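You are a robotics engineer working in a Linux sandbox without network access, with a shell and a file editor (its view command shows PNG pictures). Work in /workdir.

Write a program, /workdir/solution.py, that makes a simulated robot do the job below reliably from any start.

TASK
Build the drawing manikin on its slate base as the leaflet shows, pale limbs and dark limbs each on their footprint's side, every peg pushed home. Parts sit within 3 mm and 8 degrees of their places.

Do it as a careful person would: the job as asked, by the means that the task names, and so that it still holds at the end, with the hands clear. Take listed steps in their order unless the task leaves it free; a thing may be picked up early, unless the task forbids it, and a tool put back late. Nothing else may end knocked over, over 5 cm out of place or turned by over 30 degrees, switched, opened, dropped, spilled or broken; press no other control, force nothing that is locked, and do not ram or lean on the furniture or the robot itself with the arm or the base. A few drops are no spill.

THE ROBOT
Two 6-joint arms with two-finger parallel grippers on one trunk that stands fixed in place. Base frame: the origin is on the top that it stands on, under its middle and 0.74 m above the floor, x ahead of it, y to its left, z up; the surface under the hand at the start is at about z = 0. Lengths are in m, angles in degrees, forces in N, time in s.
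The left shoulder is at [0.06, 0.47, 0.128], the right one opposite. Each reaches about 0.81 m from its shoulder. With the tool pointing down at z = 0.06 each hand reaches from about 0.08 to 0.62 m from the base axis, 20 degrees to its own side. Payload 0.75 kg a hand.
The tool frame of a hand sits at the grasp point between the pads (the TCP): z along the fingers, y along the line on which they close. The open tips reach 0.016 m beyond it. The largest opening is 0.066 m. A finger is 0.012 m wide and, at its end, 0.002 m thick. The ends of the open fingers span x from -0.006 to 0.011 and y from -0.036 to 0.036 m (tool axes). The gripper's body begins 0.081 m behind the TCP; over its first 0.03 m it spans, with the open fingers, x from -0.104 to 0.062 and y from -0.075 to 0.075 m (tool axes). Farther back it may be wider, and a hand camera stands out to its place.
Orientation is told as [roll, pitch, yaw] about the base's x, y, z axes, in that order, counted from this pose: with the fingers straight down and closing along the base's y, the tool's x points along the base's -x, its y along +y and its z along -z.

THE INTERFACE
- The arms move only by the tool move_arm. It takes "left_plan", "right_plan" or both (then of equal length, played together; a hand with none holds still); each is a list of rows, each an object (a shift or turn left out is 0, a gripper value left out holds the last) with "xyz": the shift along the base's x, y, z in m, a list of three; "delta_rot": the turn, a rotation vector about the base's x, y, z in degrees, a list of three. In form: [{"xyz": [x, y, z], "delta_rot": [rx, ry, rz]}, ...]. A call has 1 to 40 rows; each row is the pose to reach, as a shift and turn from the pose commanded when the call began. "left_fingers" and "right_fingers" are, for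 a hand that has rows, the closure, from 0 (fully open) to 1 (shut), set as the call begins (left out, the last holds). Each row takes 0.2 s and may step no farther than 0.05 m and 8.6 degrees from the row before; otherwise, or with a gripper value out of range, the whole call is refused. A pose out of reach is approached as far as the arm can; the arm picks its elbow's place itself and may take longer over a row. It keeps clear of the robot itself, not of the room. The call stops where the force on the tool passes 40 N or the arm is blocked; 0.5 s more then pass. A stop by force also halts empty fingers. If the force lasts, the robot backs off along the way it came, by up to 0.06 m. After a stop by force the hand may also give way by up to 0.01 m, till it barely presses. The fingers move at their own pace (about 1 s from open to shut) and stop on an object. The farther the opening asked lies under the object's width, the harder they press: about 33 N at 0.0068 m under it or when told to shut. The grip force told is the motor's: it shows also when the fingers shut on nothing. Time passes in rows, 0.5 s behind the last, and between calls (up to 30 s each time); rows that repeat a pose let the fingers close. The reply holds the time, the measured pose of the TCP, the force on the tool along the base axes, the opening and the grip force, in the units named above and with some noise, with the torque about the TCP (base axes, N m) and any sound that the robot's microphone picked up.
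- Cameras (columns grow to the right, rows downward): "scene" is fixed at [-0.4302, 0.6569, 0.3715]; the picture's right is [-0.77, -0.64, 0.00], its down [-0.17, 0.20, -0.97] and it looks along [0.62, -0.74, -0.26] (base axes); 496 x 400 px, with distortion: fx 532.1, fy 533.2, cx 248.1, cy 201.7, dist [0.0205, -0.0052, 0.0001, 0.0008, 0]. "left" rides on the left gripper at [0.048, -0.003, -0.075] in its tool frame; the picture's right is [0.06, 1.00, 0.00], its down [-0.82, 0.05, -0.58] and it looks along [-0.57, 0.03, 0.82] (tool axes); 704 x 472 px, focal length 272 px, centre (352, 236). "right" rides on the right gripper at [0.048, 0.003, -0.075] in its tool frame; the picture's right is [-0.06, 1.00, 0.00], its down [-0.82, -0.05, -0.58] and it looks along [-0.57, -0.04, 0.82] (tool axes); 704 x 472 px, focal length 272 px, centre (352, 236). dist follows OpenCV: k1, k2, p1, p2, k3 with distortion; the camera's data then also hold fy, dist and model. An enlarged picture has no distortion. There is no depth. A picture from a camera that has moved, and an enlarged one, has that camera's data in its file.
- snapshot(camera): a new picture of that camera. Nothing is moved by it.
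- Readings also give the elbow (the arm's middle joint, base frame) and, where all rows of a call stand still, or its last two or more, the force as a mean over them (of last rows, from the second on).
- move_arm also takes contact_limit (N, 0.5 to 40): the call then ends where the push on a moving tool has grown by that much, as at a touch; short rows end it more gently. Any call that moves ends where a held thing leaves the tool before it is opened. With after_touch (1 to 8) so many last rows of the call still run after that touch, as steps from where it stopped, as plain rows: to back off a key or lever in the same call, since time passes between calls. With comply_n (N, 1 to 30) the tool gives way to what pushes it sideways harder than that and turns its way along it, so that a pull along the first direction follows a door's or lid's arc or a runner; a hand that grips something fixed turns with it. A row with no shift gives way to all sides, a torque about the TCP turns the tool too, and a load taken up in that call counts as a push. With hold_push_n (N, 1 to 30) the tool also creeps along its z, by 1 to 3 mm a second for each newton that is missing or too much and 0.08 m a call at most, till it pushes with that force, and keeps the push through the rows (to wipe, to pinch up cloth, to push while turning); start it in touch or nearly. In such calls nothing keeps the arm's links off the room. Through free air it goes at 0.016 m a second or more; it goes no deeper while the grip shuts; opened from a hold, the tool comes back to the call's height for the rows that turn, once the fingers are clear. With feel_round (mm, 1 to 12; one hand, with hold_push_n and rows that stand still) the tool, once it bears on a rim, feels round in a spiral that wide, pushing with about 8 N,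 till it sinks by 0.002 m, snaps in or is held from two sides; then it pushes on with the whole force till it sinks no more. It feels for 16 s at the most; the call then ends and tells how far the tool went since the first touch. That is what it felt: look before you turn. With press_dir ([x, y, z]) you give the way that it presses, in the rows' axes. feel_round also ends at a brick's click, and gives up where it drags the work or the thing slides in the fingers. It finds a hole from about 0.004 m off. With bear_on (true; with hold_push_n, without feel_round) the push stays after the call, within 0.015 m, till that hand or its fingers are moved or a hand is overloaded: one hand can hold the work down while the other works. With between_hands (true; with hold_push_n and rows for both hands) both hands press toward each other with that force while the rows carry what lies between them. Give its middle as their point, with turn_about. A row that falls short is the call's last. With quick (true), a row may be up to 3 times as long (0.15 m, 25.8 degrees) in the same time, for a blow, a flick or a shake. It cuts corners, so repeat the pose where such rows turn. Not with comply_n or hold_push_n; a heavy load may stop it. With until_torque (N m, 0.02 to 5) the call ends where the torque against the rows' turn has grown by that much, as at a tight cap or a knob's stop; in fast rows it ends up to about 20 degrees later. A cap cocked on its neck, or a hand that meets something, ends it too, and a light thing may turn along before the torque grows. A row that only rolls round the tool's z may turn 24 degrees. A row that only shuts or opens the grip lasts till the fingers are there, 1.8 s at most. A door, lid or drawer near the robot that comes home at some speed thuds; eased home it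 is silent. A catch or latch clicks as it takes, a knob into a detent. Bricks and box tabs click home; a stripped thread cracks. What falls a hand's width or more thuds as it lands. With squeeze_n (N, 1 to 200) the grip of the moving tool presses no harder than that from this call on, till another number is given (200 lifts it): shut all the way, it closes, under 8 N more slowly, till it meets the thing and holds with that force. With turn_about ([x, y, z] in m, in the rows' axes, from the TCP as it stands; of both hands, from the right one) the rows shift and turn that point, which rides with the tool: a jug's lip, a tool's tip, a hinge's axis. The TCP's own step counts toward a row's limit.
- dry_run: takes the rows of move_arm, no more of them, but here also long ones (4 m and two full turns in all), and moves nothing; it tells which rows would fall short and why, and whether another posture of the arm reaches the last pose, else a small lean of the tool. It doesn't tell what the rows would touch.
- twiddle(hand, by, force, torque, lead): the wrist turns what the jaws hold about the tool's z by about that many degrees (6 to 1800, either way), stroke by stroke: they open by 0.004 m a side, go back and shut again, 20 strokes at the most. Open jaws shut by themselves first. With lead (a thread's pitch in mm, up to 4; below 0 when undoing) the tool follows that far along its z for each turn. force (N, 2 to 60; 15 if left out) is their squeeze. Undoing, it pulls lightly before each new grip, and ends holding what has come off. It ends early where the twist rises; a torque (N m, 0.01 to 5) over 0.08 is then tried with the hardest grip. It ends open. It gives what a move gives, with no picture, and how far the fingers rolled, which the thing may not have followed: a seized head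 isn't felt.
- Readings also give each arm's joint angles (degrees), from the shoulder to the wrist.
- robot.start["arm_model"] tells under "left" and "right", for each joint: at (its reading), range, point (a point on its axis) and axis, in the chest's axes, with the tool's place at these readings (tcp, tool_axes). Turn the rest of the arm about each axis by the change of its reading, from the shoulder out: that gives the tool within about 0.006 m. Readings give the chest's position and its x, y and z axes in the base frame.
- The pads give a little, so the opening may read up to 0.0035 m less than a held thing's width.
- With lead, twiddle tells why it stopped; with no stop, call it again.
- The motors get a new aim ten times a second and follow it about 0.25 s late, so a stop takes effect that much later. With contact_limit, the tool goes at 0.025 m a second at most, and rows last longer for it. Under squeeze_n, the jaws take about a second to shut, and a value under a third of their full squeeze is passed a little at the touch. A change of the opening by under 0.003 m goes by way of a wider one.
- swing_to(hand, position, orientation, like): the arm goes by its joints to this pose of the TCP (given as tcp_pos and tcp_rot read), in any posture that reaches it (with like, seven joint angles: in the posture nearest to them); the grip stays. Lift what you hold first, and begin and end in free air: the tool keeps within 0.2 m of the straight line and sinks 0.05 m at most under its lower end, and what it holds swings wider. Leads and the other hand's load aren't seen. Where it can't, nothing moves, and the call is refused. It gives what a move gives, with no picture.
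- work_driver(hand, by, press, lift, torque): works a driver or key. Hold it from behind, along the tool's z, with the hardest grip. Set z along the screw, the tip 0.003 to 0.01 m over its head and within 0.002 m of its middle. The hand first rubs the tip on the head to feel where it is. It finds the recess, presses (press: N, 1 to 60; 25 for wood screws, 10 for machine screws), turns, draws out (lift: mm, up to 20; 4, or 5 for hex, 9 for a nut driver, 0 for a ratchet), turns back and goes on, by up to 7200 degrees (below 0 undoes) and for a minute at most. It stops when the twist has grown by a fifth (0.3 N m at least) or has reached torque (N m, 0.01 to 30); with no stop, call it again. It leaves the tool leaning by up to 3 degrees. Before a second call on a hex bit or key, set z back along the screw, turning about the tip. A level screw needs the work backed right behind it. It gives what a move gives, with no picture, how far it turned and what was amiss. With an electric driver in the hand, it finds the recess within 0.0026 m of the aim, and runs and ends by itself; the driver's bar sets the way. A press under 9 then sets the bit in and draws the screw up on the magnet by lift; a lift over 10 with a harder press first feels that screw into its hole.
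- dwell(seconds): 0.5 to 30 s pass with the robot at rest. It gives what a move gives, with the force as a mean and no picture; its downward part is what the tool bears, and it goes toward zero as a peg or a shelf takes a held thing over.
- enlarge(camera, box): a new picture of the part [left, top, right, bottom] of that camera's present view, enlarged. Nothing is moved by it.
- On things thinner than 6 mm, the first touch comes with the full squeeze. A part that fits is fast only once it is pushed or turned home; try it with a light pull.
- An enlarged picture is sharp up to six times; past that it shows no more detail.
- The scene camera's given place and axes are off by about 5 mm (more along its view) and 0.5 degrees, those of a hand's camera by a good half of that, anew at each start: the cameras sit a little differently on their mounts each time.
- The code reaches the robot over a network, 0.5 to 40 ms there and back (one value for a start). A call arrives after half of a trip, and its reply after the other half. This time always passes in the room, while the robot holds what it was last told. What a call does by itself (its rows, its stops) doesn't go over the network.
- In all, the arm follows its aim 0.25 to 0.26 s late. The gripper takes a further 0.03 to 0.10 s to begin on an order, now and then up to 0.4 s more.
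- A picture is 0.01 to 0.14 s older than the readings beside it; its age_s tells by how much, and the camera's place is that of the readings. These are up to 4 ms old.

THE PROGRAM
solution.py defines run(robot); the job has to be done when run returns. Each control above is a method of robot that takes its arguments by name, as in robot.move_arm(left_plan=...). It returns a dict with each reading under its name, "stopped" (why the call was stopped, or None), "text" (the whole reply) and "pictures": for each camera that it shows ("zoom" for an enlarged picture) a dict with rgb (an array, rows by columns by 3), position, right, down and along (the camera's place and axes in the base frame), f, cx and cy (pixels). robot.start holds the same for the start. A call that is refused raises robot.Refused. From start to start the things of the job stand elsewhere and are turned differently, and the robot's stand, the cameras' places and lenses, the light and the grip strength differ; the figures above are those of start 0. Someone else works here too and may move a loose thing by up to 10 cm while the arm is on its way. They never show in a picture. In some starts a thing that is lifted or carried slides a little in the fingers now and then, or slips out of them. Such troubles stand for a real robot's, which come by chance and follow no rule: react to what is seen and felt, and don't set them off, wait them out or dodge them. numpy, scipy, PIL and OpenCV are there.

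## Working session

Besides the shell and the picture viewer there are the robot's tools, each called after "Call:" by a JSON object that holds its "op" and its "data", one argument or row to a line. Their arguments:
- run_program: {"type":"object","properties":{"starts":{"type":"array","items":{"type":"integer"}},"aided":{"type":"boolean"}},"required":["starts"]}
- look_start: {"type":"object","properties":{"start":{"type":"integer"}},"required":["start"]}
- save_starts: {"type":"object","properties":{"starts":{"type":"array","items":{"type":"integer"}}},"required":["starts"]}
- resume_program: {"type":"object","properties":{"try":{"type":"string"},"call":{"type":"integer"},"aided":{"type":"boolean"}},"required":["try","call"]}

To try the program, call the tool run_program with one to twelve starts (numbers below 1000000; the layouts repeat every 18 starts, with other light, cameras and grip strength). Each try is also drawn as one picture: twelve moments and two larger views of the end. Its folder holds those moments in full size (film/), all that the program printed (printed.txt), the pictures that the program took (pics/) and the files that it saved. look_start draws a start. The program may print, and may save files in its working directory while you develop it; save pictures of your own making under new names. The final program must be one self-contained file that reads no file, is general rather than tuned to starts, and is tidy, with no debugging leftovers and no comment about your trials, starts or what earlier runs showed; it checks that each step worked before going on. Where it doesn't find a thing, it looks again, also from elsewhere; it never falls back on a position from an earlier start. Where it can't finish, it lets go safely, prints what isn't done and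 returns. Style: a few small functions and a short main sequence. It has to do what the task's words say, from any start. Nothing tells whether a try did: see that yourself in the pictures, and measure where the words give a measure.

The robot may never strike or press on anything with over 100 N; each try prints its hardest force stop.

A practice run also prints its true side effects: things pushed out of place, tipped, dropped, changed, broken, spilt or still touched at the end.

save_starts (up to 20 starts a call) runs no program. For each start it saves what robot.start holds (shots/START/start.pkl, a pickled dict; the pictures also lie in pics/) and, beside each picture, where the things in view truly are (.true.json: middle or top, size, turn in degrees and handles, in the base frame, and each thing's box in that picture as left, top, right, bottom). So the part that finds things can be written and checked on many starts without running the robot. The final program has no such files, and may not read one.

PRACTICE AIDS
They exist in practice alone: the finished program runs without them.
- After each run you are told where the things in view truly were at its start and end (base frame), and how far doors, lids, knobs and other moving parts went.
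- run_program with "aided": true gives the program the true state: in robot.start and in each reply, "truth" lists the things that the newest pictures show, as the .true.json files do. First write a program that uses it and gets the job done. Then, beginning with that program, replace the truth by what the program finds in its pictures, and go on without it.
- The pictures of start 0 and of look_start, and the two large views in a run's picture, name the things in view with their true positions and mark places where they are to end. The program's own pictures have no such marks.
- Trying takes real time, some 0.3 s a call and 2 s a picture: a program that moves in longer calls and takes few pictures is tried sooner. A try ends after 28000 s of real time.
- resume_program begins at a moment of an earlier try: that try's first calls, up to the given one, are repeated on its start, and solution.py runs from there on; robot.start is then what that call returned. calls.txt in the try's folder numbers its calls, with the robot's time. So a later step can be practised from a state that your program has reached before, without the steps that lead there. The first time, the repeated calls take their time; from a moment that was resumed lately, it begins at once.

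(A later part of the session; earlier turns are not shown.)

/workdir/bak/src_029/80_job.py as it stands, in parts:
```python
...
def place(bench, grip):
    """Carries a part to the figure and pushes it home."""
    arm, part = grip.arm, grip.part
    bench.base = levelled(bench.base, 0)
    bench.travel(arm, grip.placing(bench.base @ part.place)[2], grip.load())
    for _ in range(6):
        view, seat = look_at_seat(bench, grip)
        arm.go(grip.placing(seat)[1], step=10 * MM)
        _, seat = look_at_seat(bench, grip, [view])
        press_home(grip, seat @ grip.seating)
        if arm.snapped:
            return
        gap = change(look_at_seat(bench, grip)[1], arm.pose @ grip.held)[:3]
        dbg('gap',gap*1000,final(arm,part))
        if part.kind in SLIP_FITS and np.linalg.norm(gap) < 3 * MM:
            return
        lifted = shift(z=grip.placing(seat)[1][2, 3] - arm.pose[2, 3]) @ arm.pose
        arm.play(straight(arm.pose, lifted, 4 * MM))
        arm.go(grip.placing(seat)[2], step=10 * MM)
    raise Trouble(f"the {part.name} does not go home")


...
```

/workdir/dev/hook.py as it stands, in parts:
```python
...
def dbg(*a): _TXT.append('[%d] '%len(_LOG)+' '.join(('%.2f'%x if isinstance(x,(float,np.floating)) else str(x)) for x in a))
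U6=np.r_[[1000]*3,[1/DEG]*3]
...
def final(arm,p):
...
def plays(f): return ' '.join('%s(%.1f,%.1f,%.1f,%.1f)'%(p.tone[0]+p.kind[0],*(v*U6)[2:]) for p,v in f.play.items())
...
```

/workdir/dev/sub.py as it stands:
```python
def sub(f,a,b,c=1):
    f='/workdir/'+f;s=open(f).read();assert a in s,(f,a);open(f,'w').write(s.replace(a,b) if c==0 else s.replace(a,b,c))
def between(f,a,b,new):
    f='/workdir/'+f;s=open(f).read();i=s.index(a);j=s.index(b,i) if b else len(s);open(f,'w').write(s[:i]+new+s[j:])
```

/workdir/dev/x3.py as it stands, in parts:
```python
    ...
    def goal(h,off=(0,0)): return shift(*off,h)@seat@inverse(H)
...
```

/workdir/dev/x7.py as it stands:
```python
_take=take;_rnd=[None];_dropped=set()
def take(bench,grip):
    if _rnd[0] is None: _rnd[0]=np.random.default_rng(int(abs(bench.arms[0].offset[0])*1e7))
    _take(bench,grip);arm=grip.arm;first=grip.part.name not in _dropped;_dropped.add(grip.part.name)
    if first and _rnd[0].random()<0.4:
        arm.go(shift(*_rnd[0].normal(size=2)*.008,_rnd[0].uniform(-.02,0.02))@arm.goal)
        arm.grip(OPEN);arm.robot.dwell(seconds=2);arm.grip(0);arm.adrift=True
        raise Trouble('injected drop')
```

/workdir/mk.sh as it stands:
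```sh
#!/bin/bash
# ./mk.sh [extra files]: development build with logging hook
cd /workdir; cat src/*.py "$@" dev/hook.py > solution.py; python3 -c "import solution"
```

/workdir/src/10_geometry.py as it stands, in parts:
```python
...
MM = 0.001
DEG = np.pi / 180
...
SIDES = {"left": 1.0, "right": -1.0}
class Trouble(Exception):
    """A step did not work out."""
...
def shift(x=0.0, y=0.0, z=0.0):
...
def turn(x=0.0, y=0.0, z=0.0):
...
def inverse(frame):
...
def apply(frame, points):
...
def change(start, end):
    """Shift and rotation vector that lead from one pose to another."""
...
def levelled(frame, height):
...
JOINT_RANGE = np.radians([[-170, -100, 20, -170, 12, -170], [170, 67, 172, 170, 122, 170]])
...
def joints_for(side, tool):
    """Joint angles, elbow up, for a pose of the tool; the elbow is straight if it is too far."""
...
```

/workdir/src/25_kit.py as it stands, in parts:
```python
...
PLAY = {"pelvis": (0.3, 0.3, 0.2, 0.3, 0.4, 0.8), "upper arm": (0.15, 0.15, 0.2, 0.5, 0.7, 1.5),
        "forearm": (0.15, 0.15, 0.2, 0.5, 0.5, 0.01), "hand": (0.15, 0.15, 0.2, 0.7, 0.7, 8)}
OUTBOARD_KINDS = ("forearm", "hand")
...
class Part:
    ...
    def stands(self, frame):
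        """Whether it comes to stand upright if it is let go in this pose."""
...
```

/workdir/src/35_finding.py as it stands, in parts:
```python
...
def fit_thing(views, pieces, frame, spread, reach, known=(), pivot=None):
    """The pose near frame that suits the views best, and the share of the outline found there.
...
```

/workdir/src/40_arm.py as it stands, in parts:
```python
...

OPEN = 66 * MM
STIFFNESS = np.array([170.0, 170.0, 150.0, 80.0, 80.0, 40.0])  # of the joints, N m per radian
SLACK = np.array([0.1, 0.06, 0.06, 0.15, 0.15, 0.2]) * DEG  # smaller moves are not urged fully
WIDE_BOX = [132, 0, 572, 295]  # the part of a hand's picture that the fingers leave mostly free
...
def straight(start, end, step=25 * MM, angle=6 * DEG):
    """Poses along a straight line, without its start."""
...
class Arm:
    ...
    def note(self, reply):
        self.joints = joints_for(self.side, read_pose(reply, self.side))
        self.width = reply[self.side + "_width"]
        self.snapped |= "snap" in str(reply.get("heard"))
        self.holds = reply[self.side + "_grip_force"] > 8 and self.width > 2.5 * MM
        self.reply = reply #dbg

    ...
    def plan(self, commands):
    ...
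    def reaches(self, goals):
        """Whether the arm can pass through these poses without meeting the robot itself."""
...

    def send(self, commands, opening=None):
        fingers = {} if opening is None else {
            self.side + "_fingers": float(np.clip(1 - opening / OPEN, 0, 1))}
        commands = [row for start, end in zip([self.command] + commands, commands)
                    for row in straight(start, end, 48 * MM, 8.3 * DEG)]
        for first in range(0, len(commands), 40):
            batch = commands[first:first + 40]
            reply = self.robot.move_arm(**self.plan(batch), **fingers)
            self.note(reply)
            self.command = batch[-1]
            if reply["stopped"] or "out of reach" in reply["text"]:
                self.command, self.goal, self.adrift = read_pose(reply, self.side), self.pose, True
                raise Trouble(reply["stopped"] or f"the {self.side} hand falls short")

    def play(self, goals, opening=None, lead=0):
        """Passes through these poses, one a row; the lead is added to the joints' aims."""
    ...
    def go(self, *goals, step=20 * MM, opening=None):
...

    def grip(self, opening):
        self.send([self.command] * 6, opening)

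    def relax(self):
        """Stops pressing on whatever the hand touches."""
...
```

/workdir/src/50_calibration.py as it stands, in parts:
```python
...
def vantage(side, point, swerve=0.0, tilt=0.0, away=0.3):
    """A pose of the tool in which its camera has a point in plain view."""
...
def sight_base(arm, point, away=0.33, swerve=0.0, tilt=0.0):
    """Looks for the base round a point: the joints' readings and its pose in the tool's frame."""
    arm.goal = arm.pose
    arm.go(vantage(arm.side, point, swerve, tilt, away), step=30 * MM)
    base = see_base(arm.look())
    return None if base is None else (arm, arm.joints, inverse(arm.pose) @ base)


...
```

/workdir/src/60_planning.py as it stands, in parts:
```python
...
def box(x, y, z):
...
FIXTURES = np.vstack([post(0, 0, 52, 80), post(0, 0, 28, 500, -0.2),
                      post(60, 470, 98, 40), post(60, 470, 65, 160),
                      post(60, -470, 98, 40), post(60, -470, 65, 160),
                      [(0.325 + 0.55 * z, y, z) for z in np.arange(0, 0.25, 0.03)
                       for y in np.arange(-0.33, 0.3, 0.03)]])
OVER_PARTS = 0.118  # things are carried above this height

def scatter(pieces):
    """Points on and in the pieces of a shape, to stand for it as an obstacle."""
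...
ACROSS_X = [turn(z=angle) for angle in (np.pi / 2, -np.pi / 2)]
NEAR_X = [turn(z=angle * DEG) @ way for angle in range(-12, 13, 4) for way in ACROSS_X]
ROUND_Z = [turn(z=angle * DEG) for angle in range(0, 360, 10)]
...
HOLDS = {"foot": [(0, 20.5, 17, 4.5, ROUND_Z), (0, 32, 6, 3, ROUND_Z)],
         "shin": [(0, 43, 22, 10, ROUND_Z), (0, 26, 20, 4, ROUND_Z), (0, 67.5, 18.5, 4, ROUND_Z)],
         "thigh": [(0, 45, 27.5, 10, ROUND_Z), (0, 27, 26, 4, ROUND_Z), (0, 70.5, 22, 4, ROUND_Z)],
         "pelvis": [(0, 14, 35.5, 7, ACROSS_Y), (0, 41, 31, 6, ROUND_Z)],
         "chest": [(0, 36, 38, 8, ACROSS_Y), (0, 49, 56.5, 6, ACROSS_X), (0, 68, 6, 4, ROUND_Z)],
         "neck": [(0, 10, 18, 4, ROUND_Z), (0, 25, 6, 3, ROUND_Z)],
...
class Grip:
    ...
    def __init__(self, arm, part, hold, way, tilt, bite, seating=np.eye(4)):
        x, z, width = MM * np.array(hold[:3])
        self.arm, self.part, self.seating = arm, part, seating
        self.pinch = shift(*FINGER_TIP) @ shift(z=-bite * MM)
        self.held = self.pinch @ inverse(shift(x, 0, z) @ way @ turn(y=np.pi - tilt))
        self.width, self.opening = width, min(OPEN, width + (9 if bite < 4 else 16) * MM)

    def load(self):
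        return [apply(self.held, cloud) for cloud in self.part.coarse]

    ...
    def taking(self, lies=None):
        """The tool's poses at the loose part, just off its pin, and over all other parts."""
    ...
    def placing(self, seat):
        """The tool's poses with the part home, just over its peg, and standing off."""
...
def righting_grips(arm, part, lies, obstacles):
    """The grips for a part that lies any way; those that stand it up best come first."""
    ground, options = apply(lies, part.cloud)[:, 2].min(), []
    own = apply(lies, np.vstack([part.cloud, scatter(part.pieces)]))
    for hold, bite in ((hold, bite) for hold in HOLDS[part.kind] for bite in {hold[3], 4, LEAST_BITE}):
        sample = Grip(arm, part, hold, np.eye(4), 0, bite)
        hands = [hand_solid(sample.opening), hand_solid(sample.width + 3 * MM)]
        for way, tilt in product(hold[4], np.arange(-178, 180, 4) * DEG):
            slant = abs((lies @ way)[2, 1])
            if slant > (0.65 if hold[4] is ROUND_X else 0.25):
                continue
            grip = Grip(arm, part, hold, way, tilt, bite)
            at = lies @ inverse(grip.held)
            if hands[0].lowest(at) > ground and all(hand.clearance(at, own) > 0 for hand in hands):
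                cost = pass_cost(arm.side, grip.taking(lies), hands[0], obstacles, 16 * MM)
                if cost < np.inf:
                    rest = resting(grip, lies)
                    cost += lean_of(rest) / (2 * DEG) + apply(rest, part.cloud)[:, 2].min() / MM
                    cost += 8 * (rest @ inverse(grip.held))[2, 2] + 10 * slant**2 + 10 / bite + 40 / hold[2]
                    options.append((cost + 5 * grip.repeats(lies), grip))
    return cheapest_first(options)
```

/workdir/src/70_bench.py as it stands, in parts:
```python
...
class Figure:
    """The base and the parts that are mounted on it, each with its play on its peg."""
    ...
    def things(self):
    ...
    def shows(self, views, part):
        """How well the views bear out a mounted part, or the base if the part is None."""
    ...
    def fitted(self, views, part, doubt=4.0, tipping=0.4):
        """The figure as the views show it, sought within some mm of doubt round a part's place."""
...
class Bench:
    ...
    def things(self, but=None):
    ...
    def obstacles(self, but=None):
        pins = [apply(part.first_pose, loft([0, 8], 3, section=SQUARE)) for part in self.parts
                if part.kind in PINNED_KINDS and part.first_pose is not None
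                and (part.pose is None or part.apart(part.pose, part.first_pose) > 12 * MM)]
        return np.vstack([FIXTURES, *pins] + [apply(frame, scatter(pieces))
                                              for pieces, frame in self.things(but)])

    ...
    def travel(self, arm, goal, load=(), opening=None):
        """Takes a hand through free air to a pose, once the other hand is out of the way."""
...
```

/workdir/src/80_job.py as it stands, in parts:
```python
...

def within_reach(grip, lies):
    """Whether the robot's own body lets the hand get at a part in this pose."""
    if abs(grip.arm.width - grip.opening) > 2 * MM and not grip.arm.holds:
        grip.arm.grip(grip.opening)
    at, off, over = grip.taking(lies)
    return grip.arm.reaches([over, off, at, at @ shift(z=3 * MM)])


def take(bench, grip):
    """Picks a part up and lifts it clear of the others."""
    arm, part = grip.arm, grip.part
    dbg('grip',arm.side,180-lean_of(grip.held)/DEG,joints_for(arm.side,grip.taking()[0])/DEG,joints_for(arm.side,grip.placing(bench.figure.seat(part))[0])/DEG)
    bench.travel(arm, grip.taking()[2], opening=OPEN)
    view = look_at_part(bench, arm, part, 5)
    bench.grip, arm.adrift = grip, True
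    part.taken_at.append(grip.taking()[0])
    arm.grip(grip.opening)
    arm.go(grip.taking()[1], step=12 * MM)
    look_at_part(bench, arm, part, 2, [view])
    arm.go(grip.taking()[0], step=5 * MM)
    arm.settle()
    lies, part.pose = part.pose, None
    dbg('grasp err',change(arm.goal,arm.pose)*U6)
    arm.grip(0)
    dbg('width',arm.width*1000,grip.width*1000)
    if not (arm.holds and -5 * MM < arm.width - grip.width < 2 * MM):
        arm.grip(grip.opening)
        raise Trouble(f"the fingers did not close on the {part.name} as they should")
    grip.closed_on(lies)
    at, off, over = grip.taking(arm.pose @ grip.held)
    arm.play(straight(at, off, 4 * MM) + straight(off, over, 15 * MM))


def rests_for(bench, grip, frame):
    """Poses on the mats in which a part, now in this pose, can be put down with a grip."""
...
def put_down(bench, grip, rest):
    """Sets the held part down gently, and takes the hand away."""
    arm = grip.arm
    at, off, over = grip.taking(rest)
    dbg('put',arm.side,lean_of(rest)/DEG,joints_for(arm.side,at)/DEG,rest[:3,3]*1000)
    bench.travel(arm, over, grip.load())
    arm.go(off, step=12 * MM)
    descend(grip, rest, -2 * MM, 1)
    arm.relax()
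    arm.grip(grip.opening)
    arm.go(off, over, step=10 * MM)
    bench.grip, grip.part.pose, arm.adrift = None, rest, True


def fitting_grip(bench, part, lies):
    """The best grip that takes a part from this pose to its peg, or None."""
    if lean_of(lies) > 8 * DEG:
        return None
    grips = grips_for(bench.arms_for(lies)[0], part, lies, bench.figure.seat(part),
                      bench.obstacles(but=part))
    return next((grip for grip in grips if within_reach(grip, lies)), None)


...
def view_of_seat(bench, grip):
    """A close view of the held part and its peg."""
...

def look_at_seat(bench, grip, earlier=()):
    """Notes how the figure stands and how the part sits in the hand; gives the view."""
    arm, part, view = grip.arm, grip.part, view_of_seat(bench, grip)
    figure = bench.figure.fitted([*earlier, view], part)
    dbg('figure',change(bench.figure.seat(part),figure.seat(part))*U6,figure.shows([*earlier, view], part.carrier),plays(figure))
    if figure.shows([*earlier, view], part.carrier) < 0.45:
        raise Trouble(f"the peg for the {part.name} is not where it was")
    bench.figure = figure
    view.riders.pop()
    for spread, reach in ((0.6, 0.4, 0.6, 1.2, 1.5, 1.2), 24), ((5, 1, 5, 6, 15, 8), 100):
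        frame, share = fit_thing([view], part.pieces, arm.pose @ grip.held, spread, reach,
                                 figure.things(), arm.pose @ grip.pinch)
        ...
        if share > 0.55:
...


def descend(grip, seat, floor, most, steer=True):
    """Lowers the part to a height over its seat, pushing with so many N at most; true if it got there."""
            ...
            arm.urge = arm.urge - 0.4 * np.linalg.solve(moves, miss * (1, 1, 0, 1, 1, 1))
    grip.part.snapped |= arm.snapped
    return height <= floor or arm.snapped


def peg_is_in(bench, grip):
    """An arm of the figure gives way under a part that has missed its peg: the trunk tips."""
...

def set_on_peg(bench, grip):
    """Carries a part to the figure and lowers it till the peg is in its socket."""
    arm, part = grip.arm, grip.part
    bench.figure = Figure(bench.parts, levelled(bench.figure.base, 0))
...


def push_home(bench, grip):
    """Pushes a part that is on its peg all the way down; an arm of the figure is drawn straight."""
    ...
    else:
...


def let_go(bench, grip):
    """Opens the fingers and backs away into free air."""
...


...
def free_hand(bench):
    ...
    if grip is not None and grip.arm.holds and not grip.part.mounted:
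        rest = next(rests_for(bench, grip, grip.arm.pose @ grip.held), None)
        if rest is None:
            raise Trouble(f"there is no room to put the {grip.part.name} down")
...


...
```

```bash
cd /workdir && export OMP_NUM_THREADS=1; python3 - <<'EOF'
exec(open('/workdir/dev/sub.py').read())
J='src/80_job.py'
between(J,'def within_reach','def take','''def within_reach(grip, lies, spare=2):
    """Whether the robot's own body lets the hand get at a part in this pose, with some mm to spare."""
    if abs(grip.arm.width - grip.opening) > 2 * MM and not grip.arm.holds:
        grip.arm.grip(grip.opening)
    at, off, over = grip.taking(lies)
    around = box((-spare, spare), (-spare, spare), (-spare,))
    return grip.arm.reaches([over, off] + [shift(*aside) @ at for aside in around])


''')
sub(J,'''    return next((grip for grip in grips if within_reach(grip, lies)), None)
''','''    spares = (4,) if len(part.taken_at) > 1 else (4, 1)
    return next((grip for spare in spares for grip in grips if within_reach(grip, lies, spare)), None)
''')
sub(J,'''    arm.grip(0)
    dbg('width\'''','''    arm.grip(0, grip.squeeze)
    dbg('width\'''')
between(J,'def look_at_seat','def descend','''def see_held(grip, view, known):
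    """The pose of the held part, also if it has slid down or swung between the fingers."""
    pieces, frame, pinch = grip.part.pieces, grip.arm.pose @ grip.held, grip.arm.pose @ grip.pinch
    best = fit_thing([view], pieces, frame, (0.6, 0.4, 0.6, 1.2, 1.5, 1.2), 24, known, pinch)
    for spread, reach, pivot, gain in (((0.7, 0.7, 8, 1.5, 1.5, 1.5), 160, shift(*pinch[:3, 3]), 0.05),
                                       ((5, 1, 5, 4, 15, 5), 160, pinch, 0.15)):
        if best[1] < 0.75:
            moved = fit_thing([view], pieces, frame, spread, reach, known, pivot)
            moved = fit_thing([view], pieces, moved[0], spread, reach // 3, known, pivot)
            best = moved if moved[1] > best[1] + gain else best
    dbg('held',change(np.eye(4),inverse(pinch)@best[0]@inverse(frame)@pinch)*U6,best[1])
    if best[1] < 0.5:
        raise Trouble(f"the {grip.part.name} does not show in the hand")
    return best[0]


def look_at_seat(bench, grip, earlier=()):
    """Notes how the figure stands and how the part sits in the hand; gives the view."""
    arm, part, view = grip.arm, grip.part, view_of_seat(bench, grip)
    figure = bench.figure.fitted([*earlier, view], part)
    dbg('figure',change(bench.figure.seat(part),figure.seat(part))*U6,figure.shows([*earlier, view], part.carrier),plays(figure))
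    view.riders.pop()
    grip.held = inverse(arm.pose) @ see_held(grip, view, figure.things())
    view.riders.append((part.pieces, inverse(arm.mount) @ grip.held))
    if figure.shows([*earlier, view], part.carrier) < 0.45:
        raise Trouble(f"the peg for the {part.name} is not where it was")
    bench.figure = figure
    return view


''')
sub(J,'''    grip.part.snapped |= arm.snapped
''','''    if arm.snapped:
        grip.part.mounted = grip.part.snapped = True
''')
s=open('/workdir/'+J).read()
a=s.index('def set_on_peg');b=s.index('def push_home');c=s.index('def let_go')
s=s[:a]+s[b:c]+'''def lift_off(grip):
    """Draws the held part straight up, by the length of its peg and some more."""
    arm = grip.arm
    arm.play(straight(arm.pose, shift(z=grip.part.peg_length + 8 * MM) @ arm.pose, 3 * MM))


def mount(bench, grip):
    """Carries a part to the figure, lowers it till the peg is in its socket and pushes it home."""
    arm, part = grip.arm, grip.part
    bench.figure = Figure(bench.parts, levelled(bench.figure.base, 0))
    bench.travel(arm, grip.placing(bench.figure.seat(part))[2], grip.load())
    outward = np.sign(part.place[0, 3] or -SIDES[arm.side]) * bench.figure.base[:3, 0]
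    # An outboard peg swings outward under a touch, so a socket had better wait for it there.
    for aside in np.array([0, 0.9, -0.8, 0, 1.6, -1.4]) + 0.7 * (part.kind in OUTBOARD_KINDS):
        view = look_at_seat(bench, grip)
        arm.go(grip.placing(bench.figure.seat(part))[1], step=10 * MM)
        look_at_seat(bench, grip, [view])
        seat = shift(*outward * aside * MM) @ bench.figure.seat(part)
        arrived = descend(grip, seat @ grip.seating, part.peg_length - 3.7 * MM,
                          2 if part.kind in PLAY else 4)
        if arrived and peg_is_in(bench, grip):
            push_home(bench, grip)
            part.mounted = peg_is_in(bench, grip)
            if part.mounted:
                return
        dbg('MISSED',final(arm,part))
        lift_off(grip)
        arm.go(grip.placing(seat)[2], step=10 * MM)
    raise Trouble(f"the {part.name} does not find its peg")


'''+s[c:]
s=s.replace('''            set_on_peg(bench, grip)
            push_home(bench, grip)
''','''            mount(bench, grip)
''').replace('''        rest = next(rests_for(bench, grip, grip.arm.pose @ grip.held), None)
''','''        lift_off(grip)
        rest = next(rests_for(bench, grip, grip.arm.pose @ grip.held), None)
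''')
open('/workdir/'+J,'w').write(s)
A='src/40_arm.py'
sub(A,'"_grip_force"] > 8','"_grip_force"] > 1.5')
sub(A,'''    def send(self, commands, opening=None):
        fingers = {} if opening is None else {
            self.side + "_fingers": float(np.clip(1 - opening / OPEN, 0, 1))}
''','''    def send(self, commands, opening=None, **options):
        if opening is not None:
            options[self.side + "_fingers"] = float(np.clip(1 - opening / OPEN, 0, 1))
''')
sub(A,'**self.plan(batch), **fingers)','**self.plan(batch), **options)')
sub(A,'''    def grip(self, opening):
        self.send([self.command] * 6, opening)
''','''    def grip(self, opening, squeeze=FULL_SQUEEZE):
        self.send([self.command] * (6 if squeeze == FULL_SQUEEZE else 15), opening, squeeze_n=squeeze)
''')
sub(A,'OPEN = 66 * MM\n','OPEN = 66 * MM\nFULL_SQUEEZE = 200\n')
P='src/60_planning.py'
sub(P,'''        self.width, self.opening = width, min(OPEN, width + (9 if bite < 4 else 16) * MM)
''','''        self.width, self.opening = width, min(OPEN, width + (9 if bite < 4 else 16) * MM)
        # Held by its edges, a flat part twists out of a hard grip.
        self.squeeze = 4 if hold[4] is BY_THE_EDGES else FULL_SQUEEZE
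''')
sub(P,'NEAR_X','BY_THE_EDGES',0)
sub(P,'range(-12, 13, 4)','range(-8, 9, 4)')
sub(P,'''    for hold, bite in ((hold, bite) for hold in HOLDS[part.kind] for bite''','''    holds = HOLDS[part.kind][:1 if part.stands(lies) else None]
    for hold, bite in ((hold, bite) for hold in holds for bite''')
sub(P,'''OVER_PARTS = 0.118''','''BASE_RIM = np.vstack([box(range(-65, 66, 5), (-55, 55), (22,)),
                      box((-65, 65), range(-50, 51, 5), (22,))])
OVER_PARTS = 0.118''')
sub('src/70_bench.py','''        return np.vstack([FIXTURES, *pins] + [apply(frame, scatter(pieces))
                                              for pieces, frame in self.things(but)])''','''        things = [apply(frame, scatter(pieces)) for pieces, frame in self.things(but)]
        return np.vstack([FIXTURES, apply(self.figure.base, BASE_RIM), *pins, *things])''')
sub('src/50_calibration.py','''    arm.goal = arm.pose
    arm.go(vantage(arm.side, point, swerve, tilt, away), step=30 * MM)
''','''    for more in np.arange(0, 41, 5) * DEG:
        tool = vantage(arm.side, point, swerve, tilt + more, away)
        if joints_for(arm.side, tool)[2] > JOINT_RANGE[0, 2] + 10 * DEG:
            break
    arm.goal = arm.pose
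    arm.go(tool, step=30 * MM)
''')
EOF
./mk.sh; cat dev/x6.py; cat rs.sh
```

```text
def build(bench):
    rnd=np.random.default_rng(int(abs(bench.arms[0].offset[0])*1e7))
    for k in rnd.permutation(16):
        part=bench.parts[k]
        if part.home: continue
        part.home=True
        dbg('=====',part.name,keep(bench))
        if part.pose is None: continue
        grip=fitting_grip(bench,part,part.pose)
        if grip is None: continue
        was=part.pose
        take(bench,grip);arm=grip.arm
        arm.go(shift(z=-rnd.uniform(0,0.04))@arm.goal)
        arm.grip(OPEN);arm.robot.dwell(seconds=3);bench.grip=None
        arm.look()
        t=_TR.get(_nm(part))
        if t is None: continue
        dbg('DROP',was[:3,3]*1000,np.array(t['centre'])*1000,t['tilt'])
        part.pose=shift(*t['centre'])@turn(z=t['yaw']*DEG)@turn(x=t['tilt']*DEG)@shift(*-part.middle)
        if t['centre'][2]<0: continue
        arm=bench.arms_for(part.pose)[0];around=np.array(t['centre'])+box(*[(-45, 45)] * 2, (0,))+rnd.normal(size=3)*.003
        for swerve,tilt in ((-70, 20), (0, -15), (70, 20)):
            if bench.face(arm,around.mean(0),0.24,[swerve],tilt): arm.look(around);dbg('VIEW')
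    dbg('=====','neck',keep(bench))
    for arm in bench.arms:
        for x,y,tilt in NEAR_VIEWS+FAR_VIEWS:
            if bench.face(arm, np.array([x, y * SIDES[arm.side], 0.02]), 0.3, [0], tilt): arm.look();dbg('SURVEY')
_gr=get_ready
def get_ready(bench):
    if bench.figure is None: _gr(bench)
    else: free_hand(bench)
#!/bin/bash
# ./rs.sh run call [extra]: development build that resumes from a kept state
cd /workdir; python3 -c "
import pickle,base64
print('_RESUME=(%d,%r)'%($2,base64.b64encode(pickle.load(open('runs/$1/states.pkl','rb'))[$2])))" > /tmp/resume.py; shift; shift; ./mk.sh /tmp/resume.py "$@"
```

```bash
cd /workdir && python3 - <<'EOF'
exec(open('/workdir/dev/sub.py').read())
sub('src/80_job.py','''    arm.relax()
    arm.grip(grip.opening)
    arm.go(off, over''','''    arm.relax()
    arm.grip(grip.opening, grip.squeeze)
    arm.go(off, over''')
s=open('/workdir/dev/x7.py').read()
open('/workdir/dev/x8.py','w').write(s.replace("first and _rnd[0].random()<0.4","first and grip.part.name=='pale hand'").replace("uniform(-.02,0.02))@arm.goal","uniform(-.04,-0.01))@arm.goal@turn(x=.2)"))
EOF
./mk.sh dev/x8.py
```

```text
(no output)
```

Call:
{"op": "run_program", "data": {
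  "starts": [67,70,66,59,61,68,54,69],
  "aided": true
}}

```text
start 67: the program ran to its end; ended at 1075 s after 753 calls; force stops 0; side effects: none; picture: runs/039_start67/film.png
truly, at the start (base frame, m): manikin base middle [0.158, -0.014, 0.015], turned -71.0 degrees; pale manikin upper arm middle [0.141, 0.25, 0.022], turned 91.0 degrees; pale manikin forearm middle [0.197, 0.177, 0.042], turned -89.0 degrees; pale manikin hand middle [0.086, 0.247, 0.028], turned -89.0 degrees; dark manikin upper arm middle [0.093, -0.253, 0.022], turned -85.0 degrees; dark manikin forearm middle [0.141, -0.175, 0.042], turned -85.0 degrees; dark manikin hand middle [0.038, -0.256, 0.028], turned 95.0 degrees; manikin pelvis middle [0.245, 0.317, 0.039], turned -89.0 degrees; pale manikin foot middle [0.077, 0.18, 0.027], turned -89.0 degrees; pale manikin shin middle [0.211, 0.242, 0.051], turned -89.0 degrees; pale manikin thigh middle [0.262, 0.183, 0.053], turned -89.0 degrees; dark manikin foot middle [0.022, -0.19, 0.027], turned -85.0 degrees; dark manikin shin middle [0.162, -0.238, 0.051], turned -85.0 degrees; dark manikin thigh middle [0.206, -0.174, 0.053], turned -85.0 degrees; manikin chest middle [0.203, -0.31, 0.045], turned 5.0 degrees; manikin neck middle [0.085, 0.32, 0.023], turned -89.0 degrees
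truly, at the end (base frame, m): manikin base middle [0.158, -0.014, 0.015], turned -71.0 degrees; pale manikin upper arm middle [0.135, 0.051, 0.303], turned 109.0 degrees; pale manikin forearm middle [0.126, 0.078, 0.338], turned -86.0 degrees; pale manikin hand middle [0.127, 0.076, 0.38], turned -70.0 degrees; dark manikin upper arm middle [0.18, -0.079, 0.303], turned -71.0 degrees; dark manikin forearm middle [0.19, -0.107, 0.338], turned -100.0 degrees; dark manikin hand middle [0.189, -0.105, 0.38], turned 109.0 degrees; manikin pelvis middle [0.158, -0.014, 0.231], turned -71.0 degrees; pale manikin foot middle [0.142, -0.001, 0.04], turned -71.0 degrees; pale manikin shin middle [0.152, 0.002, 0.09], turned -99.0 degrees; pale manikin thigh middle [0.152, 0.002, 0.167], turned -115.0 degrees; dark manikin foot middle [0.154, -0.033, 0.04], turned -71.0 degrees; dark manikin shin middle [0.163, -0.03, 0.09], turned -43.0 degrees; dark manikin thigh middle [0.163, -0.03, 0.167], turned -18.0 degrees; manikin chest middle [0.158, -0.014, 0.287], turned -71.0 degrees; manikin neck middle [0.158, -0.014, 0.327], turned 46.0 degrees
injected drop

start 70: the program ran to its end; ended at 1500 s after 1234 calls; force stops 0; side effects: none; picture: runs/039_start70/film.png
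truly, at the start (base frame, m): manikin base middle [0.162, -0.041, 0.015], turned -64.0 degrees; pale manikin upper arm middle [0.138, 0.168, 0.022], turned 91.0 degrees; pale manikin forearm middle [0.194, 0.095, 0.042], turned -89.0 degrees; pale manikin hand middle [0.083, 0.166, 0.028], turned -89.0 degrees; dark manikin upper arm middle [0.113, -0.269, 0.022], turned -85.0 degrees; dark manikin forearm middle [0.162, -0.191, 0.042], turned -85.0 degrees; dark manikin hand middle [0.058, -0.272, 0.028], turned 95.0 degrees; manikin pelvis middle [0.242, 0.236, 0.039], turned -89.0 degrees; pale manikin foot middle [0.074, 0.098, 0.027], turned -89.0 degrees; pale manikin shin middle [0.208, 0.16, 0.051], turned -89.0 degrees; pale manikin thigh middle [0.259, 0.101, 0.053], turned -89.0 degrees; dark manikin foot middle [0.042, -0.206, 0.027], turned -85.0 degrees; dark manikin shin middle [0.182, -0.255, 0.051], turned -85.0 degrees; dark manikin thigh middle [0.227, -0.191, 0.053], turned -85.0 degrees; manikin chest middle [0.223, -0.326, 0.045], turned 5.0 degrees; manikin neck middle [0.082, 0.238, 0.023], turned -89.0 degrees
truly, at the end (base frame, m): manikin base middle [0.162, -0.041, 0.015], turned -64.0 degrees; pale manikin upper arm middle [0.132, 0.021, 0.303], turned 116.0 degrees; pale manikin forearm middle [0.12, 0.047, 0.338], turned -125.0 degrees; pale manikin hand middle [-0.002, 0.182, 0.005], turned -137.0 degrees; dark manikin upper arm middle [0.192, -0.103, 0.303], turned -64.0 degrees; dark manikin forearm middle [0.205, -0.129, 0.338], turned -87.0 degrees; dark manikin hand middle [0.06, -0.265, 0.028], turned 94.0 degrees; manikin pelvis middle [0.162, -0.041, 0.231], turned -65.0 degrees; pale manikin foot middle [0.146,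 -0.03, 0.04], turned -65.0 degrees; pale manikin shin middle [0.155, -0.026, 0.09], turned -109.0 degrees; pale manikin thigh middle [0.155, -0.026, 0.167], turned -84.0 degrees; dark manikin foot middle [0.161, -0.06, 0.04], turned -65.0 degrees; dark manikin shin middle [0.17, -0.056, 0.09], turned -29.0 degrees; dark manikin thigh middle [0.17, -0.056, 0.167], turned -15.0 degrees; manikin chest middle [0.162, -0.041, 0.287], turned -64.0 degrees; manikin neck middle [0.162, -0.041, 0.327], turned 30.0 degrees
the right hand falls short
the right hand falls short
the right hand falls short
injected drop
stopped in row 1 (left hand): the held thing left the tool; the commanded pose is now the measured one
stopped in row 2 (left hand): the held thing left the tool; the commanded pose is now the measured one
the fingers did not close on the pale hand as they should
the fingers did not close on the pale hand as they should
the fingers did not close on the pale hand as they should
Not in place: pale hand, dark hand

start 66: the program ran to its end; ended at 2268 s after 1388 calls; force stops 0; side effects: none; picture: runs/039_start66/film.png
truly, at the start (base frame, m): manikin base middle [0.21, -0.058, 0.015], turned -75.0 degrees; pale manikin upper arm middle [0.104, 0.188, 0.022], turned 99.0 degrees; pale manikin forearm middle [0.17, 0.124, 0.042], turned -81.0 degrees; pale manikin hand middle [0.05, 0.178, 0.028], turned -81.0 degrees; dark manikin upper arm middle [0.132, -0.281, 0.022], turned -91.0 degrees; dark manikin forearm middle [0.189, -0.208, 0.042], turned -91.0 degrees; dark manikin hand middle [0.077, -0.278, 0.028], turned 89.0 degrees; manikin pelvis middle [0.197, 0.27, 0.039], turned -81.0 degrees; pale manikin foot middle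 [0.05, 0.11, 0.027], turned -81.0 degrees; pale manikin shin middle [0.174, 0.19, 0.051], turned -81.0 degrees; pale manikin thigh middle [0.233, 0.139, 0.053], turned -81.0 degrees; dark manikin foot middle [0.069, -0.211, 0.027], turned -91.0 degrees; dark manikin shin middle [0.202, -0.274, 0.051], turned -91.0 degrees; dark manikin thigh middle [0.254, -0.215, 0.053], turned -91.0 degrees; manikin chest middle [0.235, -0.35, 0.045], turned -1.0 degrees; manikin neck middle [0.038, 0.25, 0.023], turned -81.0 degrees
truly, at the end (base frame, m): manikin base middle [0.21, -0.058, 0.015], turned -75.0 degrees; pale manikin upper arm middle [0.193, 0.008, 0.303], turned 105.0 degrees; pale manikin forearm middle [0.186, 0.036, 0.338], turned -70.0 degrees; pale manikin hand middle [0.186, 0.034, 0.38], turned -77.0 degrees; dark manikin upper arm middle [0.228, -0.125, 0.303], turned -75.0 degrees; dark manikin forearm middle [0.235, -0.153, 0.338], turned -73.0 degrees; dark manikin hand middle [0.235, -0.151, 0.38], turned 104.0 degrees; manikin pelvis middle [0.21, -0.058, 0.231], turned -76.0 degrees; pale manikin foot middle [0.196, -0.044, 0.04], turned -76.0 degrees; pale manikin shin middle [0.206, -0.041, 0.09], turned -86.0 degrees; pale manikin thigh middle [0.206, -0.041, 0.167], turned -91.0 degrees; dark manikin foot middle [0.205, -0.077, 0.04], turned -76.0 degrees; dark manikin shin middle [0.215, -0.074, 0.09], turned -40.0 degrees; dark manikin thigh middle [0.215, -0.074, 0.167], turned -33.0 degrees; manikin chest middle [0.21, -0.058, 0.287], turned -75.0 degrees; manikin neck middle [0.21, -0.058, 0.327], turned -172.0 degrees
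the pale upper arm has come off
the pale upper arm does not stay standing
the pale upper arm does not stay standing
the pale forearm is not where it was
injected drop
stopped in row 1 (left hand): the held thing left the tool; the commanded pose is now the measured one
the right hand falls short
the right hand falls short
the right hand falls short
the right hand falls short
the right hand falls short
the right hand falls short
the right hand falls short
the right hand falls short
the right hand falls short
the right hand falls short
the right hand falls short
the right hand falls short
Not in place: dark hand

start 59: the program ran to its end; ended at 957 s after 663 calls; force stops 0; side effects: none; picture: runs/039_start59/film.png
truly, at the start (base frame, m): manikin base middle [0.18, 0.04, 0.015], turned -102.0 degrees; pale manikin upper arm middle [0.09, 0.264, 0.022], turned 95.0 degrees; pale manikin forearm middle [0.151, 0.195, 0.042], turned -85.0 degrees; pale manikin hand middle [0.035, 0.258, 0.028], turned -85.0 degrees; dark manikin upper arm middle [0.15, -0.192, 0.022], turned -83.0 degrees; dark manikin forearm middle [0.196, -0.112, 0.042], turned -83.0 degrees; dark manikin hand middle [0.095, -0.197, 0.028], turned 97.0 degrees; manikin pelvis middle [0.189, 0.339, 0.039], turned -85.0 degrees; pale manikin foot middle [0.031, 0.19, 0.027], turned -85.0 degrees; pale manikin shin middle [0.16, 0.261, 0.051], turned -85.0 degrees; pale manikin thigh middle [0.215, 0.205, 0.053], turned -85.0 degrees; dark manikin shin middle [0.218, -0.175, 0.051], turned -83.0 degrees; dark manikin thigh middle [0.261, -0.11, 0.053], turned -83.0 degrees; manikin chest middle [0.262, -0.246, 0.045], turned 7.0 degrees; manikin neck middle [0.029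, 0.331, 0.023], turned -85.0 degrees; manikin head middle [0.103, -0.269, 0.031], turned -83.0 degrees
truly, at the end (base frame, m): manikin base middle [0.18, 0.04, 0.015], turned -102.0 degrees; pale manikin upper arm middle [0.194, 0.107, 0.303], turned 78.0 degrees; pale manikin forearm middle [0.201, 0.136, 0.338], turned -110.0 degrees; pale manikin hand middle [0.2, 0.134, 0.38], turned -102.0 degrees; dark manikin upper arm middle [0.165, -0.027, 0.303], turned -102.0 degrees; dark manikin forearm middle [0.159, -0.055, 0.338], turned -96.0 degrees; dark manikin hand middle [0.095, -0.197, 0.028], turned 97.0 degrees; manikin pelvis middle [0.18, 0.04, 0.231], turned -102.0 degrees; pale manikin foot middle [0.174, 0.059, 0.04], turned -102.0 degrees; pale manikin shin middle [0.183, 0.057, 0.09], turned -89.0 degrees; pale manikin thigh middle [0.183, 0.057, 0.167], turned -82.0 degrees; dark manikin foot middle [0.166, 0.026, 0.04], turned -103.0 degrees; dark manikin shin middle [0.176, 0.024, 0.09], turned -70.0 degrees; dark manikin thigh middle [0.176, 0.024, 0.167], turned -46.0 degrees; manikin chest middle [0.18, 0.04, 0.287], turned -102.0 degrees; manikin neck middle [0.18, 0.04, 0.327], turned -180.0 degrees
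the pale foot is not where it was
injected drop
the left hand falls short
the left hand falls short
the left hand falls short
the left hand falls short
the left hand falls short
the left hand falls short
the left hand falls short
the left hand falls short
the left hand falls short
the left hand falls short
the left hand falls short
Not in place: pale hand, dark hand

start 61: the program ran to its end; ended at 1637 s after 789 calls; force stops 1, the hardest at 47 N; side effects: none; picture: runs/039_start61/film.png
truly, at the start (base frame, m): manikin base middle [0.169, 0.004, 0.015], turned -108.0 degrees; pale manikin upper arm middle [0.123, 0.245, 0.022], turned 102.0 degrees; pale manikin forearm middle [0.191, 0.183, 0.042], turned -78.0 degrees; pale manikin hand middle [0.069, 0.232, 0.028], turned -78.0 degrees; dark manikin upper arm middle [0.122, -0.222, 0.022], turned -87.0 degrees; dark manikin forearm middle [0.173, -0.146, 0.042], turned -87.0 degrees; dark manikin hand middle [0.067, -0.224, 0.028], turned 93.0 degrees; manikin pelvis middle [0.213, 0.331, 0.039], turned -78.0 degrees; pale manikin foot middle [0.073, 0.164, 0.027], turned -78.0 degrees; pale manikin shin middle [0.193, 0.25, 0.051], turned -78.0 degrees; pale manikin thigh middle [0.254, 0.201, 0.053], turned -78.0 degrees; dark manikin foot middle [0.054, -0.157, 0.027], turned -87.0 degrees; dark manikin shin middle [0.192, -0.21, 0.051], turned -87.0 degrees; dark manikin thigh middle [0.238, -0.147, 0.053], turned -87.0 degrees; manikin chest middle [0.231, -0.283, 0.045], turned 3.0 degrees; manikin neck middle [0.055, 0.304, 0.023], turned -78.0 degrees
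truly, at the end (base frame, m): manikin base middle [0.169, 0.004, 0.015], turned -108.0 degrees; pale manikin upper arm middle [0.123, 0.245, 0.022], turned 102.0 degrees; pale manikin forearm middle [0.192, 0.183, 0.042], turned -78.0 degrees; pale manikin hand middle [0.07, 0.232, 0.028], turned -78.0 degrees; dark manikin upper arm middle [0.122, -0.224, 0.022], turned -87.0 degrees; dark manikin forearm middle [0.173, -0.147, 0.042], turned -87.0 degrees; dark manikin hand middle [0.067, -0.225, 0.028], turned 93.0 degrees; manikin pelvis middle [0.335, -0.251, 0.018], turned -49.0 degrees; pale manikin foot middle [0.165, 0.023, 0.04], turned -108.0 degrees; pale manikin shin middle [0.174, 0.02, 0.09], turned -97.0 degrees; pale manikin thigh middle [0.174, 0.02, 0.167], turned -84.0 degrees; dark manikin foot middle [0.154, -0.009, 0.04], turned -108.0 degrees; dark manikin shin middle [0.164, -0.012, 0.09], turned -82.0 degrees; dark manikin thigh middle [0.164, -0.012, 0.167], turned -63.0 degrees; manikin chest middle [0.377, -0.215, 0.019], turned -49.0 degrees; manikin neck middle [0.408, -0.188, 0.019], turned 130.0 degrees
the peg for the head is not where it was
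stopped in row 8 (right hand): the force on the tool passed its limit at 47 N (the readings are from after the stop); the commanded pose is now the measured one
the neck has come off
the chest has come off
the pelvis has come off
the pelvis is nowhere to be seen
the pelvis is nowhere to be seen
the pelvis is nowhere to be seen
the pelvis is nowhere to be seen
the pelvis is nowhere to be seen
Not in place: pelvis, chest, neck, head, pale upper arm, dark upper arm, pale forearm, dark forearm, pale hand, dark hand

start 68: the program ran to its end; ended at 1100 s after 765 calls; force stops 0; side effects: none; picture: runs/039_start68/film.png
truly, at the start (base frame, m): manikin base middle [0.167, 0.006, 0.015], turned -64.0 degrees; pale manikin upper arm middle [0.109, 0.226, 0.022], turned 87.0 degrees; pale manikin forearm middle [0.161, 0.149, 0.042], turned -93.0 degrees; pale manikin hand middle [0.054, 0.226, 0.028], turned -93.0 degrees; dark manikin upper arm middle [0.104, -0.237, 0.022], turned -77.0 degrees; dark manikin hand middle [0.05, -0.247, 0.028], turned 103.0 degrees; manikin pelvis middle [0.217, 0.287, 0.039], turned -93.0 degrees; pale manikin foot middle [0.041, 0.16, 0.027], turned -93.0 degrees; pale manikin shin middle [0.179, 0.214, 0.051], turned -93.0 degrees; pale manikin thigh middle [0.226, 0.151, 0.053], turned -93.0 degrees; dark manikin foot middle [0.025, -0.184, 0.027], turned -77.0 degrees; dark manikin shin middle [0.17, -0.213, 0.051], turned -77.0 degrees; dark manikin thigh middle [0.206, -0.143, 0.053], turned -77.0 degrees; manikin chest middle [0.221, -0.278, 0.045], turned 13.0 degrees; manikin neck middle [0.057, 0.299, 0.023], turned -93.0 degrees; manikin head middle [0.066, -0.318, 0.031], turned -77.0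 degrees
truly, at the end (base frame, m): manikin base middle [0.168, 0.006, 0.015], turned -64.0 degrees; pale manikin upper arm middle [0.138, 0.068, 0.303], turned 115.0 degrees; pale manikin forearm middle [0.125, 0.094, 0.338], turned -73.0 degrees; pale manikin hand middle [0.126, 0.092, 0.38], turned -65.0 degrees; dark manikin upper arm middle [0.197, -0.056, 0.303], turned -65.0 degrees; dark manikin forearm middle [0.209, -0.082, 0.338], turned -91.0 degrees; dark manikin hand middle [0.209, -0.08, 0.38], turned 112.0 degrees; manikin pelvis middle [0.167, 0.006, 0.231], turned -64.0 degrees; pale manikin foot middle [0.151, 0.017, 0.04], turned -64.0 degrees; pale manikin shin middle [0.16, 0.021, 0.09], turned -101.0 degrees; pale manikin thigh middle [0.16, 0.021, 0.167], turned -89.0 degrees; dark manikin foot middle [0.166, -0.014, 0.04], turned -65.0 degrees; dark manikin shin middle [0.175, -0.01, 0.09], turned -38.0 degrees; dark manikin thigh middle [0.175, -0.01, 0.167], turned -13.0 degrees; manikin chest middle [0.167, 0.006, 0.287], turned -65.0 degrees; manikin neck middle [0.167, 0.006, 0.327], turned 10.0 degrees
the pelvis is not where it was
injected drop
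the pale hand does not show in the hand

start 54: the program ran to its end; ended at 1234 s after 820 calls; force stops 0; side effects: none; picture: runs/039_start54/film.png
truly, at the start (base frame, m): manikin base middle [0.185, -0.041, 0.015], turned -71.0 degrees; pale manikin upper arm middle [0.122, 0.189, 0.022], turned 100.0 degrees; pale manikin forearm middle [0.188, 0.126, 0.042], turned -80.0 degrees; pale manikin hand middle [0.068, 0.178, 0.028], turned -80.0 degrees; dark manikin forearm middle [0.152, -0.196, 0.042], turned -91.0 degrees; dark manikin hand middle [0.041, -0.266, 0.028], turned 89.0 degrees; manikin pelvis middle [0.214, 0.272, 0.039], turned -80.0 degrees; pale manikin foot middle [0.069, 0.11, 0.027], turned -80.0 degrees; pale manikin shin middle [0.192, 0.192, 0.051], turned -80.0 degrees; pale manikin thigh middle [0.251, 0.141, 0.053], turned -80.0 degrees; dark manikin foot middle [0.032, -0.199, 0.027], turned -91.0 degrees; dark manikin shin middle [0.166, -0.261, 0.051], turned -91.0 degrees; dark manikin thigh middle [0.217, -0.201, 0.053], turned -91.0 degrees; manikin chest middle [0.2, -0.336, 0.045], turned -1.0 degrees; manikin neck middle [0.055, 0.25, 0.023], turned -80.0 degrees; manikin head middle [0.04, -0.339, 0.031], turned -91.0 degrees
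truly, at the end (base frame, m): manikin base middle [0.185, -0.041, 0.015], turned -71.0 degrees; pale manikin upper arm middle [0.164, 0.025, 0.303], turned 108.0 degrees; pale manikin forearm middle [0.154, 0.052, 0.338], turned -47.0 degrees; pale manikin hand middle [0.155, 0.05, 0.38], turned -71.0 degrees; dark manikin upper arm middle [0.207, -0.106, 0.303], turned -72.0 degrees; dark manikin forearm middle [0.216, -0.133, 0.338], turned -88.0 degrees; dark manikin hand middle [0.216, -0.131, 0.38], turned 109.0 degrees; manikin pelvis middle [0.185, -0.041, 0.231], turned -71.0 degrees; pale manikin foot middle [0.17, -0.028, 0.04], turned -71.0 degrees; pale manikin shin middle [0.18, -0.025, 0.09], turned -84.0 degrees; pale manikin thigh middle [0.18, -0.025, 0.167], turned -77.0 degrees; dark manikin foot middle [0.181, -0.06, 0.04], turned -71.0 degrees; dark manikin shin middle [0.191, -0.057, 0.09], turned -52.0 degrees; dark manikin thigh middle [0.191, -0.057, 0.167], turned -57.0 degrees; manikin chest middle [0.185, -0.041, 0.287], turned -72.0 degrees; manikin neck middle [0.185, -0.041, 0.327], turned -177.0 degrees
the chest is not where it was
injected drop
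stopped in row 1 (left hand): the held thing left the tool; the commanded pose is now the measured one

start 69: the program ran to its end; ended at 1107 s after 838 calls; force stops 0; side effects: none; picture: runs/039_start69/film.png
truly, at the start (base frame, m): manikin base middle [0.214, -0.057, 0.015], turned -52.0 degrees; pale manikin upper arm middle [0.099, 0.215, 0.022], turned 85.0 degrees; pale manikin forearm middle [0.148, 0.137, 0.042], turned -95.0 degrees; pale manikin hand middle [0.044, 0.218, 0.028], turned -95.0 degrees; dark manikin upper arm middle [0.121, -0.275, 0.022], turned -90.0 degrees; dark manikin forearm middle [0.176, -0.201, 0.042], turned -90.0 degrees; dark manikin hand middle [0.066, -0.273, 0.028], turned 90.0 degrees; manikin pelvis middle [0.209, 0.272, 0.039], turned -95.0 degrees; pale manikin foot middle [0.028, 0.152, 0.027], turned -95.0 degrees; pale manikin shin middle [0.168, 0.2, 0.051], turned -95.0 degrees; pale manikin thigh middle [0.213, 0.136, 0.053], turned -95.0 degrees; dark manikin foot middle [0.056, -0.206, 0.027], turned -90.0 degrees; dark manikin shin middle [0.191, -0.266, 0.051], turned -90.0 degrees; dark manikin thigh middle [0.241, -0.206, 0.053], turned -90.0 degrees; manikin chest middle [0.226, -0.341, 0.045], turned 0.0 degrees; manikin neck middle [0.05, 0.29, 0.023], turned -95.0 degrees
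truly, at the end (base frame, m): manikin base middle [0.214, -0.057, 0.015], turned -52.0 degrees; pale manikin upper arm middle [0.172, -0.003, 0.303], turned 128.0 degrees; pale manikin forearm middle [0.154, 0.02, 0.338], turned -80.0 degrees; pale manikin hand middle [0.155, 0.018, 0.38], turned -51.0 degrees; dark manikin upper arm middle [0.257, -0.111, 0.303], turned -52.0 degrees; dark manikin forearm middle [0.275, -0.133, 0.338], turned -96.0 degrees; dark manikin hand middle [0.274, -0.132, 0.38], turned 130.0 degrees; manikin pelvis middle [0.215, -0.057, 0.231], turned -51.0 degrees; pale manikin foot middle [0.196, -0.05, 0.04], turned -51.0 degrees; pale manikin shin middle [0.204, -0.043, 0.09], turned -101.0 degrees; pale manikin thigh middle [0.204, -0.043, 0.167], turned -80.0 degrees; dark manikin foot middle [0.217, -0.076, 0.04], turned -52.0 degrees; dark manikin shin middle [0.225, -0.07, 0.09], turned -28.0 degrees; dark manikin thigh middle [0.225, -0.07, 0.167], turned -5.0 degrees; manikin chest middle [0.215, -0.057, 0.287], turned -52.0 degrees; manikin neck middle [0.215, -0.057, 0.327], turned 35.0 degrees
injected drop
```

```bash
cd /workdir; sed -n '/===== head/,/force on the tool/p' runs/039_start61/dbg.txt | grep -v "] route" | head -50 | cut -c1-150
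```

```text
[351] ===== head 351
[351] costs [2.21 2.24 2.27 2.29]
[353] grip right 35.00 [  52.96   -6.81  144.89   27.     69.34 -147.94] [77.4   6.27 61.75 -2.94 77.14  5.05]
[356] locate [-0.53  0.79  0.47 -0.04 -0.06  0.23] 0.85 0.98 
[359] locate [-0.52  0.92 -0.64  0.16 -0.01  1.42] 0.82 0.99 
[362] grasp err [ 0.85  0.36 -0.07  0.1  -0.13 -0.29]
[363] width 30.00 32.00
[367] figure [ 3.98 -2.05  0.59  0.05  0.19 -0.08] 0.74 pp(0.0,-0.1,-0.0,-0.1)
[367] held [-0.28  0.02 -0.09  0.4  -1.09 -0.14] 0.83
[369] figure [ 0.15  1.38 -1.63 -0.06  0.09 -0.21] 0.80 pp(-0.0,-0.1,-0.1,-0.2)
[369] held [ 0.02  0.   -0.    0.08 -0.29  0.1 ] 0.85
[370] down [-0.26 -0.25 17.68 -0.03  0.21  0.03] 0.00 [3.2, 12.6, 11.8] tilt 0
[371] down [ 0.95  1.04 12.92 -0.17 -0.16 -0.07] 0.00 [5.1, 17.8, 13.6] tilt 0
[372] down [ 0.42 -0.52 11.99 -0.08 -0.23 -0.01] 0.00 [4.7, 16.9, 13.8] tilt 0
[373] down [-0.56 -0.27 11.43  0.33  0.22  0.12] 0.00 [3.7, 15.4, 12.6] tilt 0
[374] down [-0.07 -0.65 11.17  0.2  -0.1   0.02] 0.00 [-0.7, -2.3, 1.1] tilt 0
[375] down [-0.53  0.34  9.85 -0.01 -0.09  0.05] 0.90 [-3.4, -10.6, -5.8] tilt 0
[376] down [-0.15 -0.61  9.62  0.11  0.21  0.08] 0.90 [4.0, 15.2, 15.0] tilt 0
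[377] down [-0.23  0.68  7.97  0.07 -0.16  0.12] 1.80 [-3.1, -10.2, -3.3] tilt 0
[378] down [-0.24 -0.59  7.86 -0.18 -0.03 -0.12] 1.80 [2.9, 8.7, 8.0] tilt 0
[379] down [-0.42 -0.75  7.7  -0.11  0.13 -0.11] 2.70 [1.7, 8.0, 8.9] tilt 0
[380] down [ 0.02 -0.65  7.74  0.06  0.03 -0.07] 3.60 [2.2, 8.0, 10.4] tilt 0
[381] down [ 0.29  0.08  7.04  0.09 -0.18 -0.15] 4 [-2.0, -6.2, 5.3] tilt 0
[382] down [-0.32 -0.32  6.84 -0.07  0.07  0.22] 4 [1.7, 8.4, 13.8] tilt 0
[383] down [-0.12 -0.4   6.92 -0.03  0.07 -0.07] 4 [0.3, 2.8, 5.6] tilt 0
[384] down [ 0.3  -0.23  6.95  0.09 -0.18 -0.14] 4 [3.1, 11.1, 16.1] tilt 0
[384] MISSED 
[387] figure [ 9.14 -0.49  1.57  0.01 -0.06 -0.23] 0.01 pp(0.0,-0.1,-0.0,-0.3)
[387] held [ 0.01 -0.01 -0.04  0.05  0.38  0.16] 0.85
[387] TROUBLE the peg for the head is not where it was
[389] put right 0.00 [  35.95   11.72  119.59   20.97   77.18 -150.77] [ 225.34 -262.11    9.  ]
[391] MOVED manikin pelvis [ 270 -243   41] [ 276 -241   39] -12.00 -18.00 3
[391] NOTE move_arm {'stopped': 'stopped in row 8 (right hand): the force on the tool passed its limit at 47 N (the readings are from after the stop);
```

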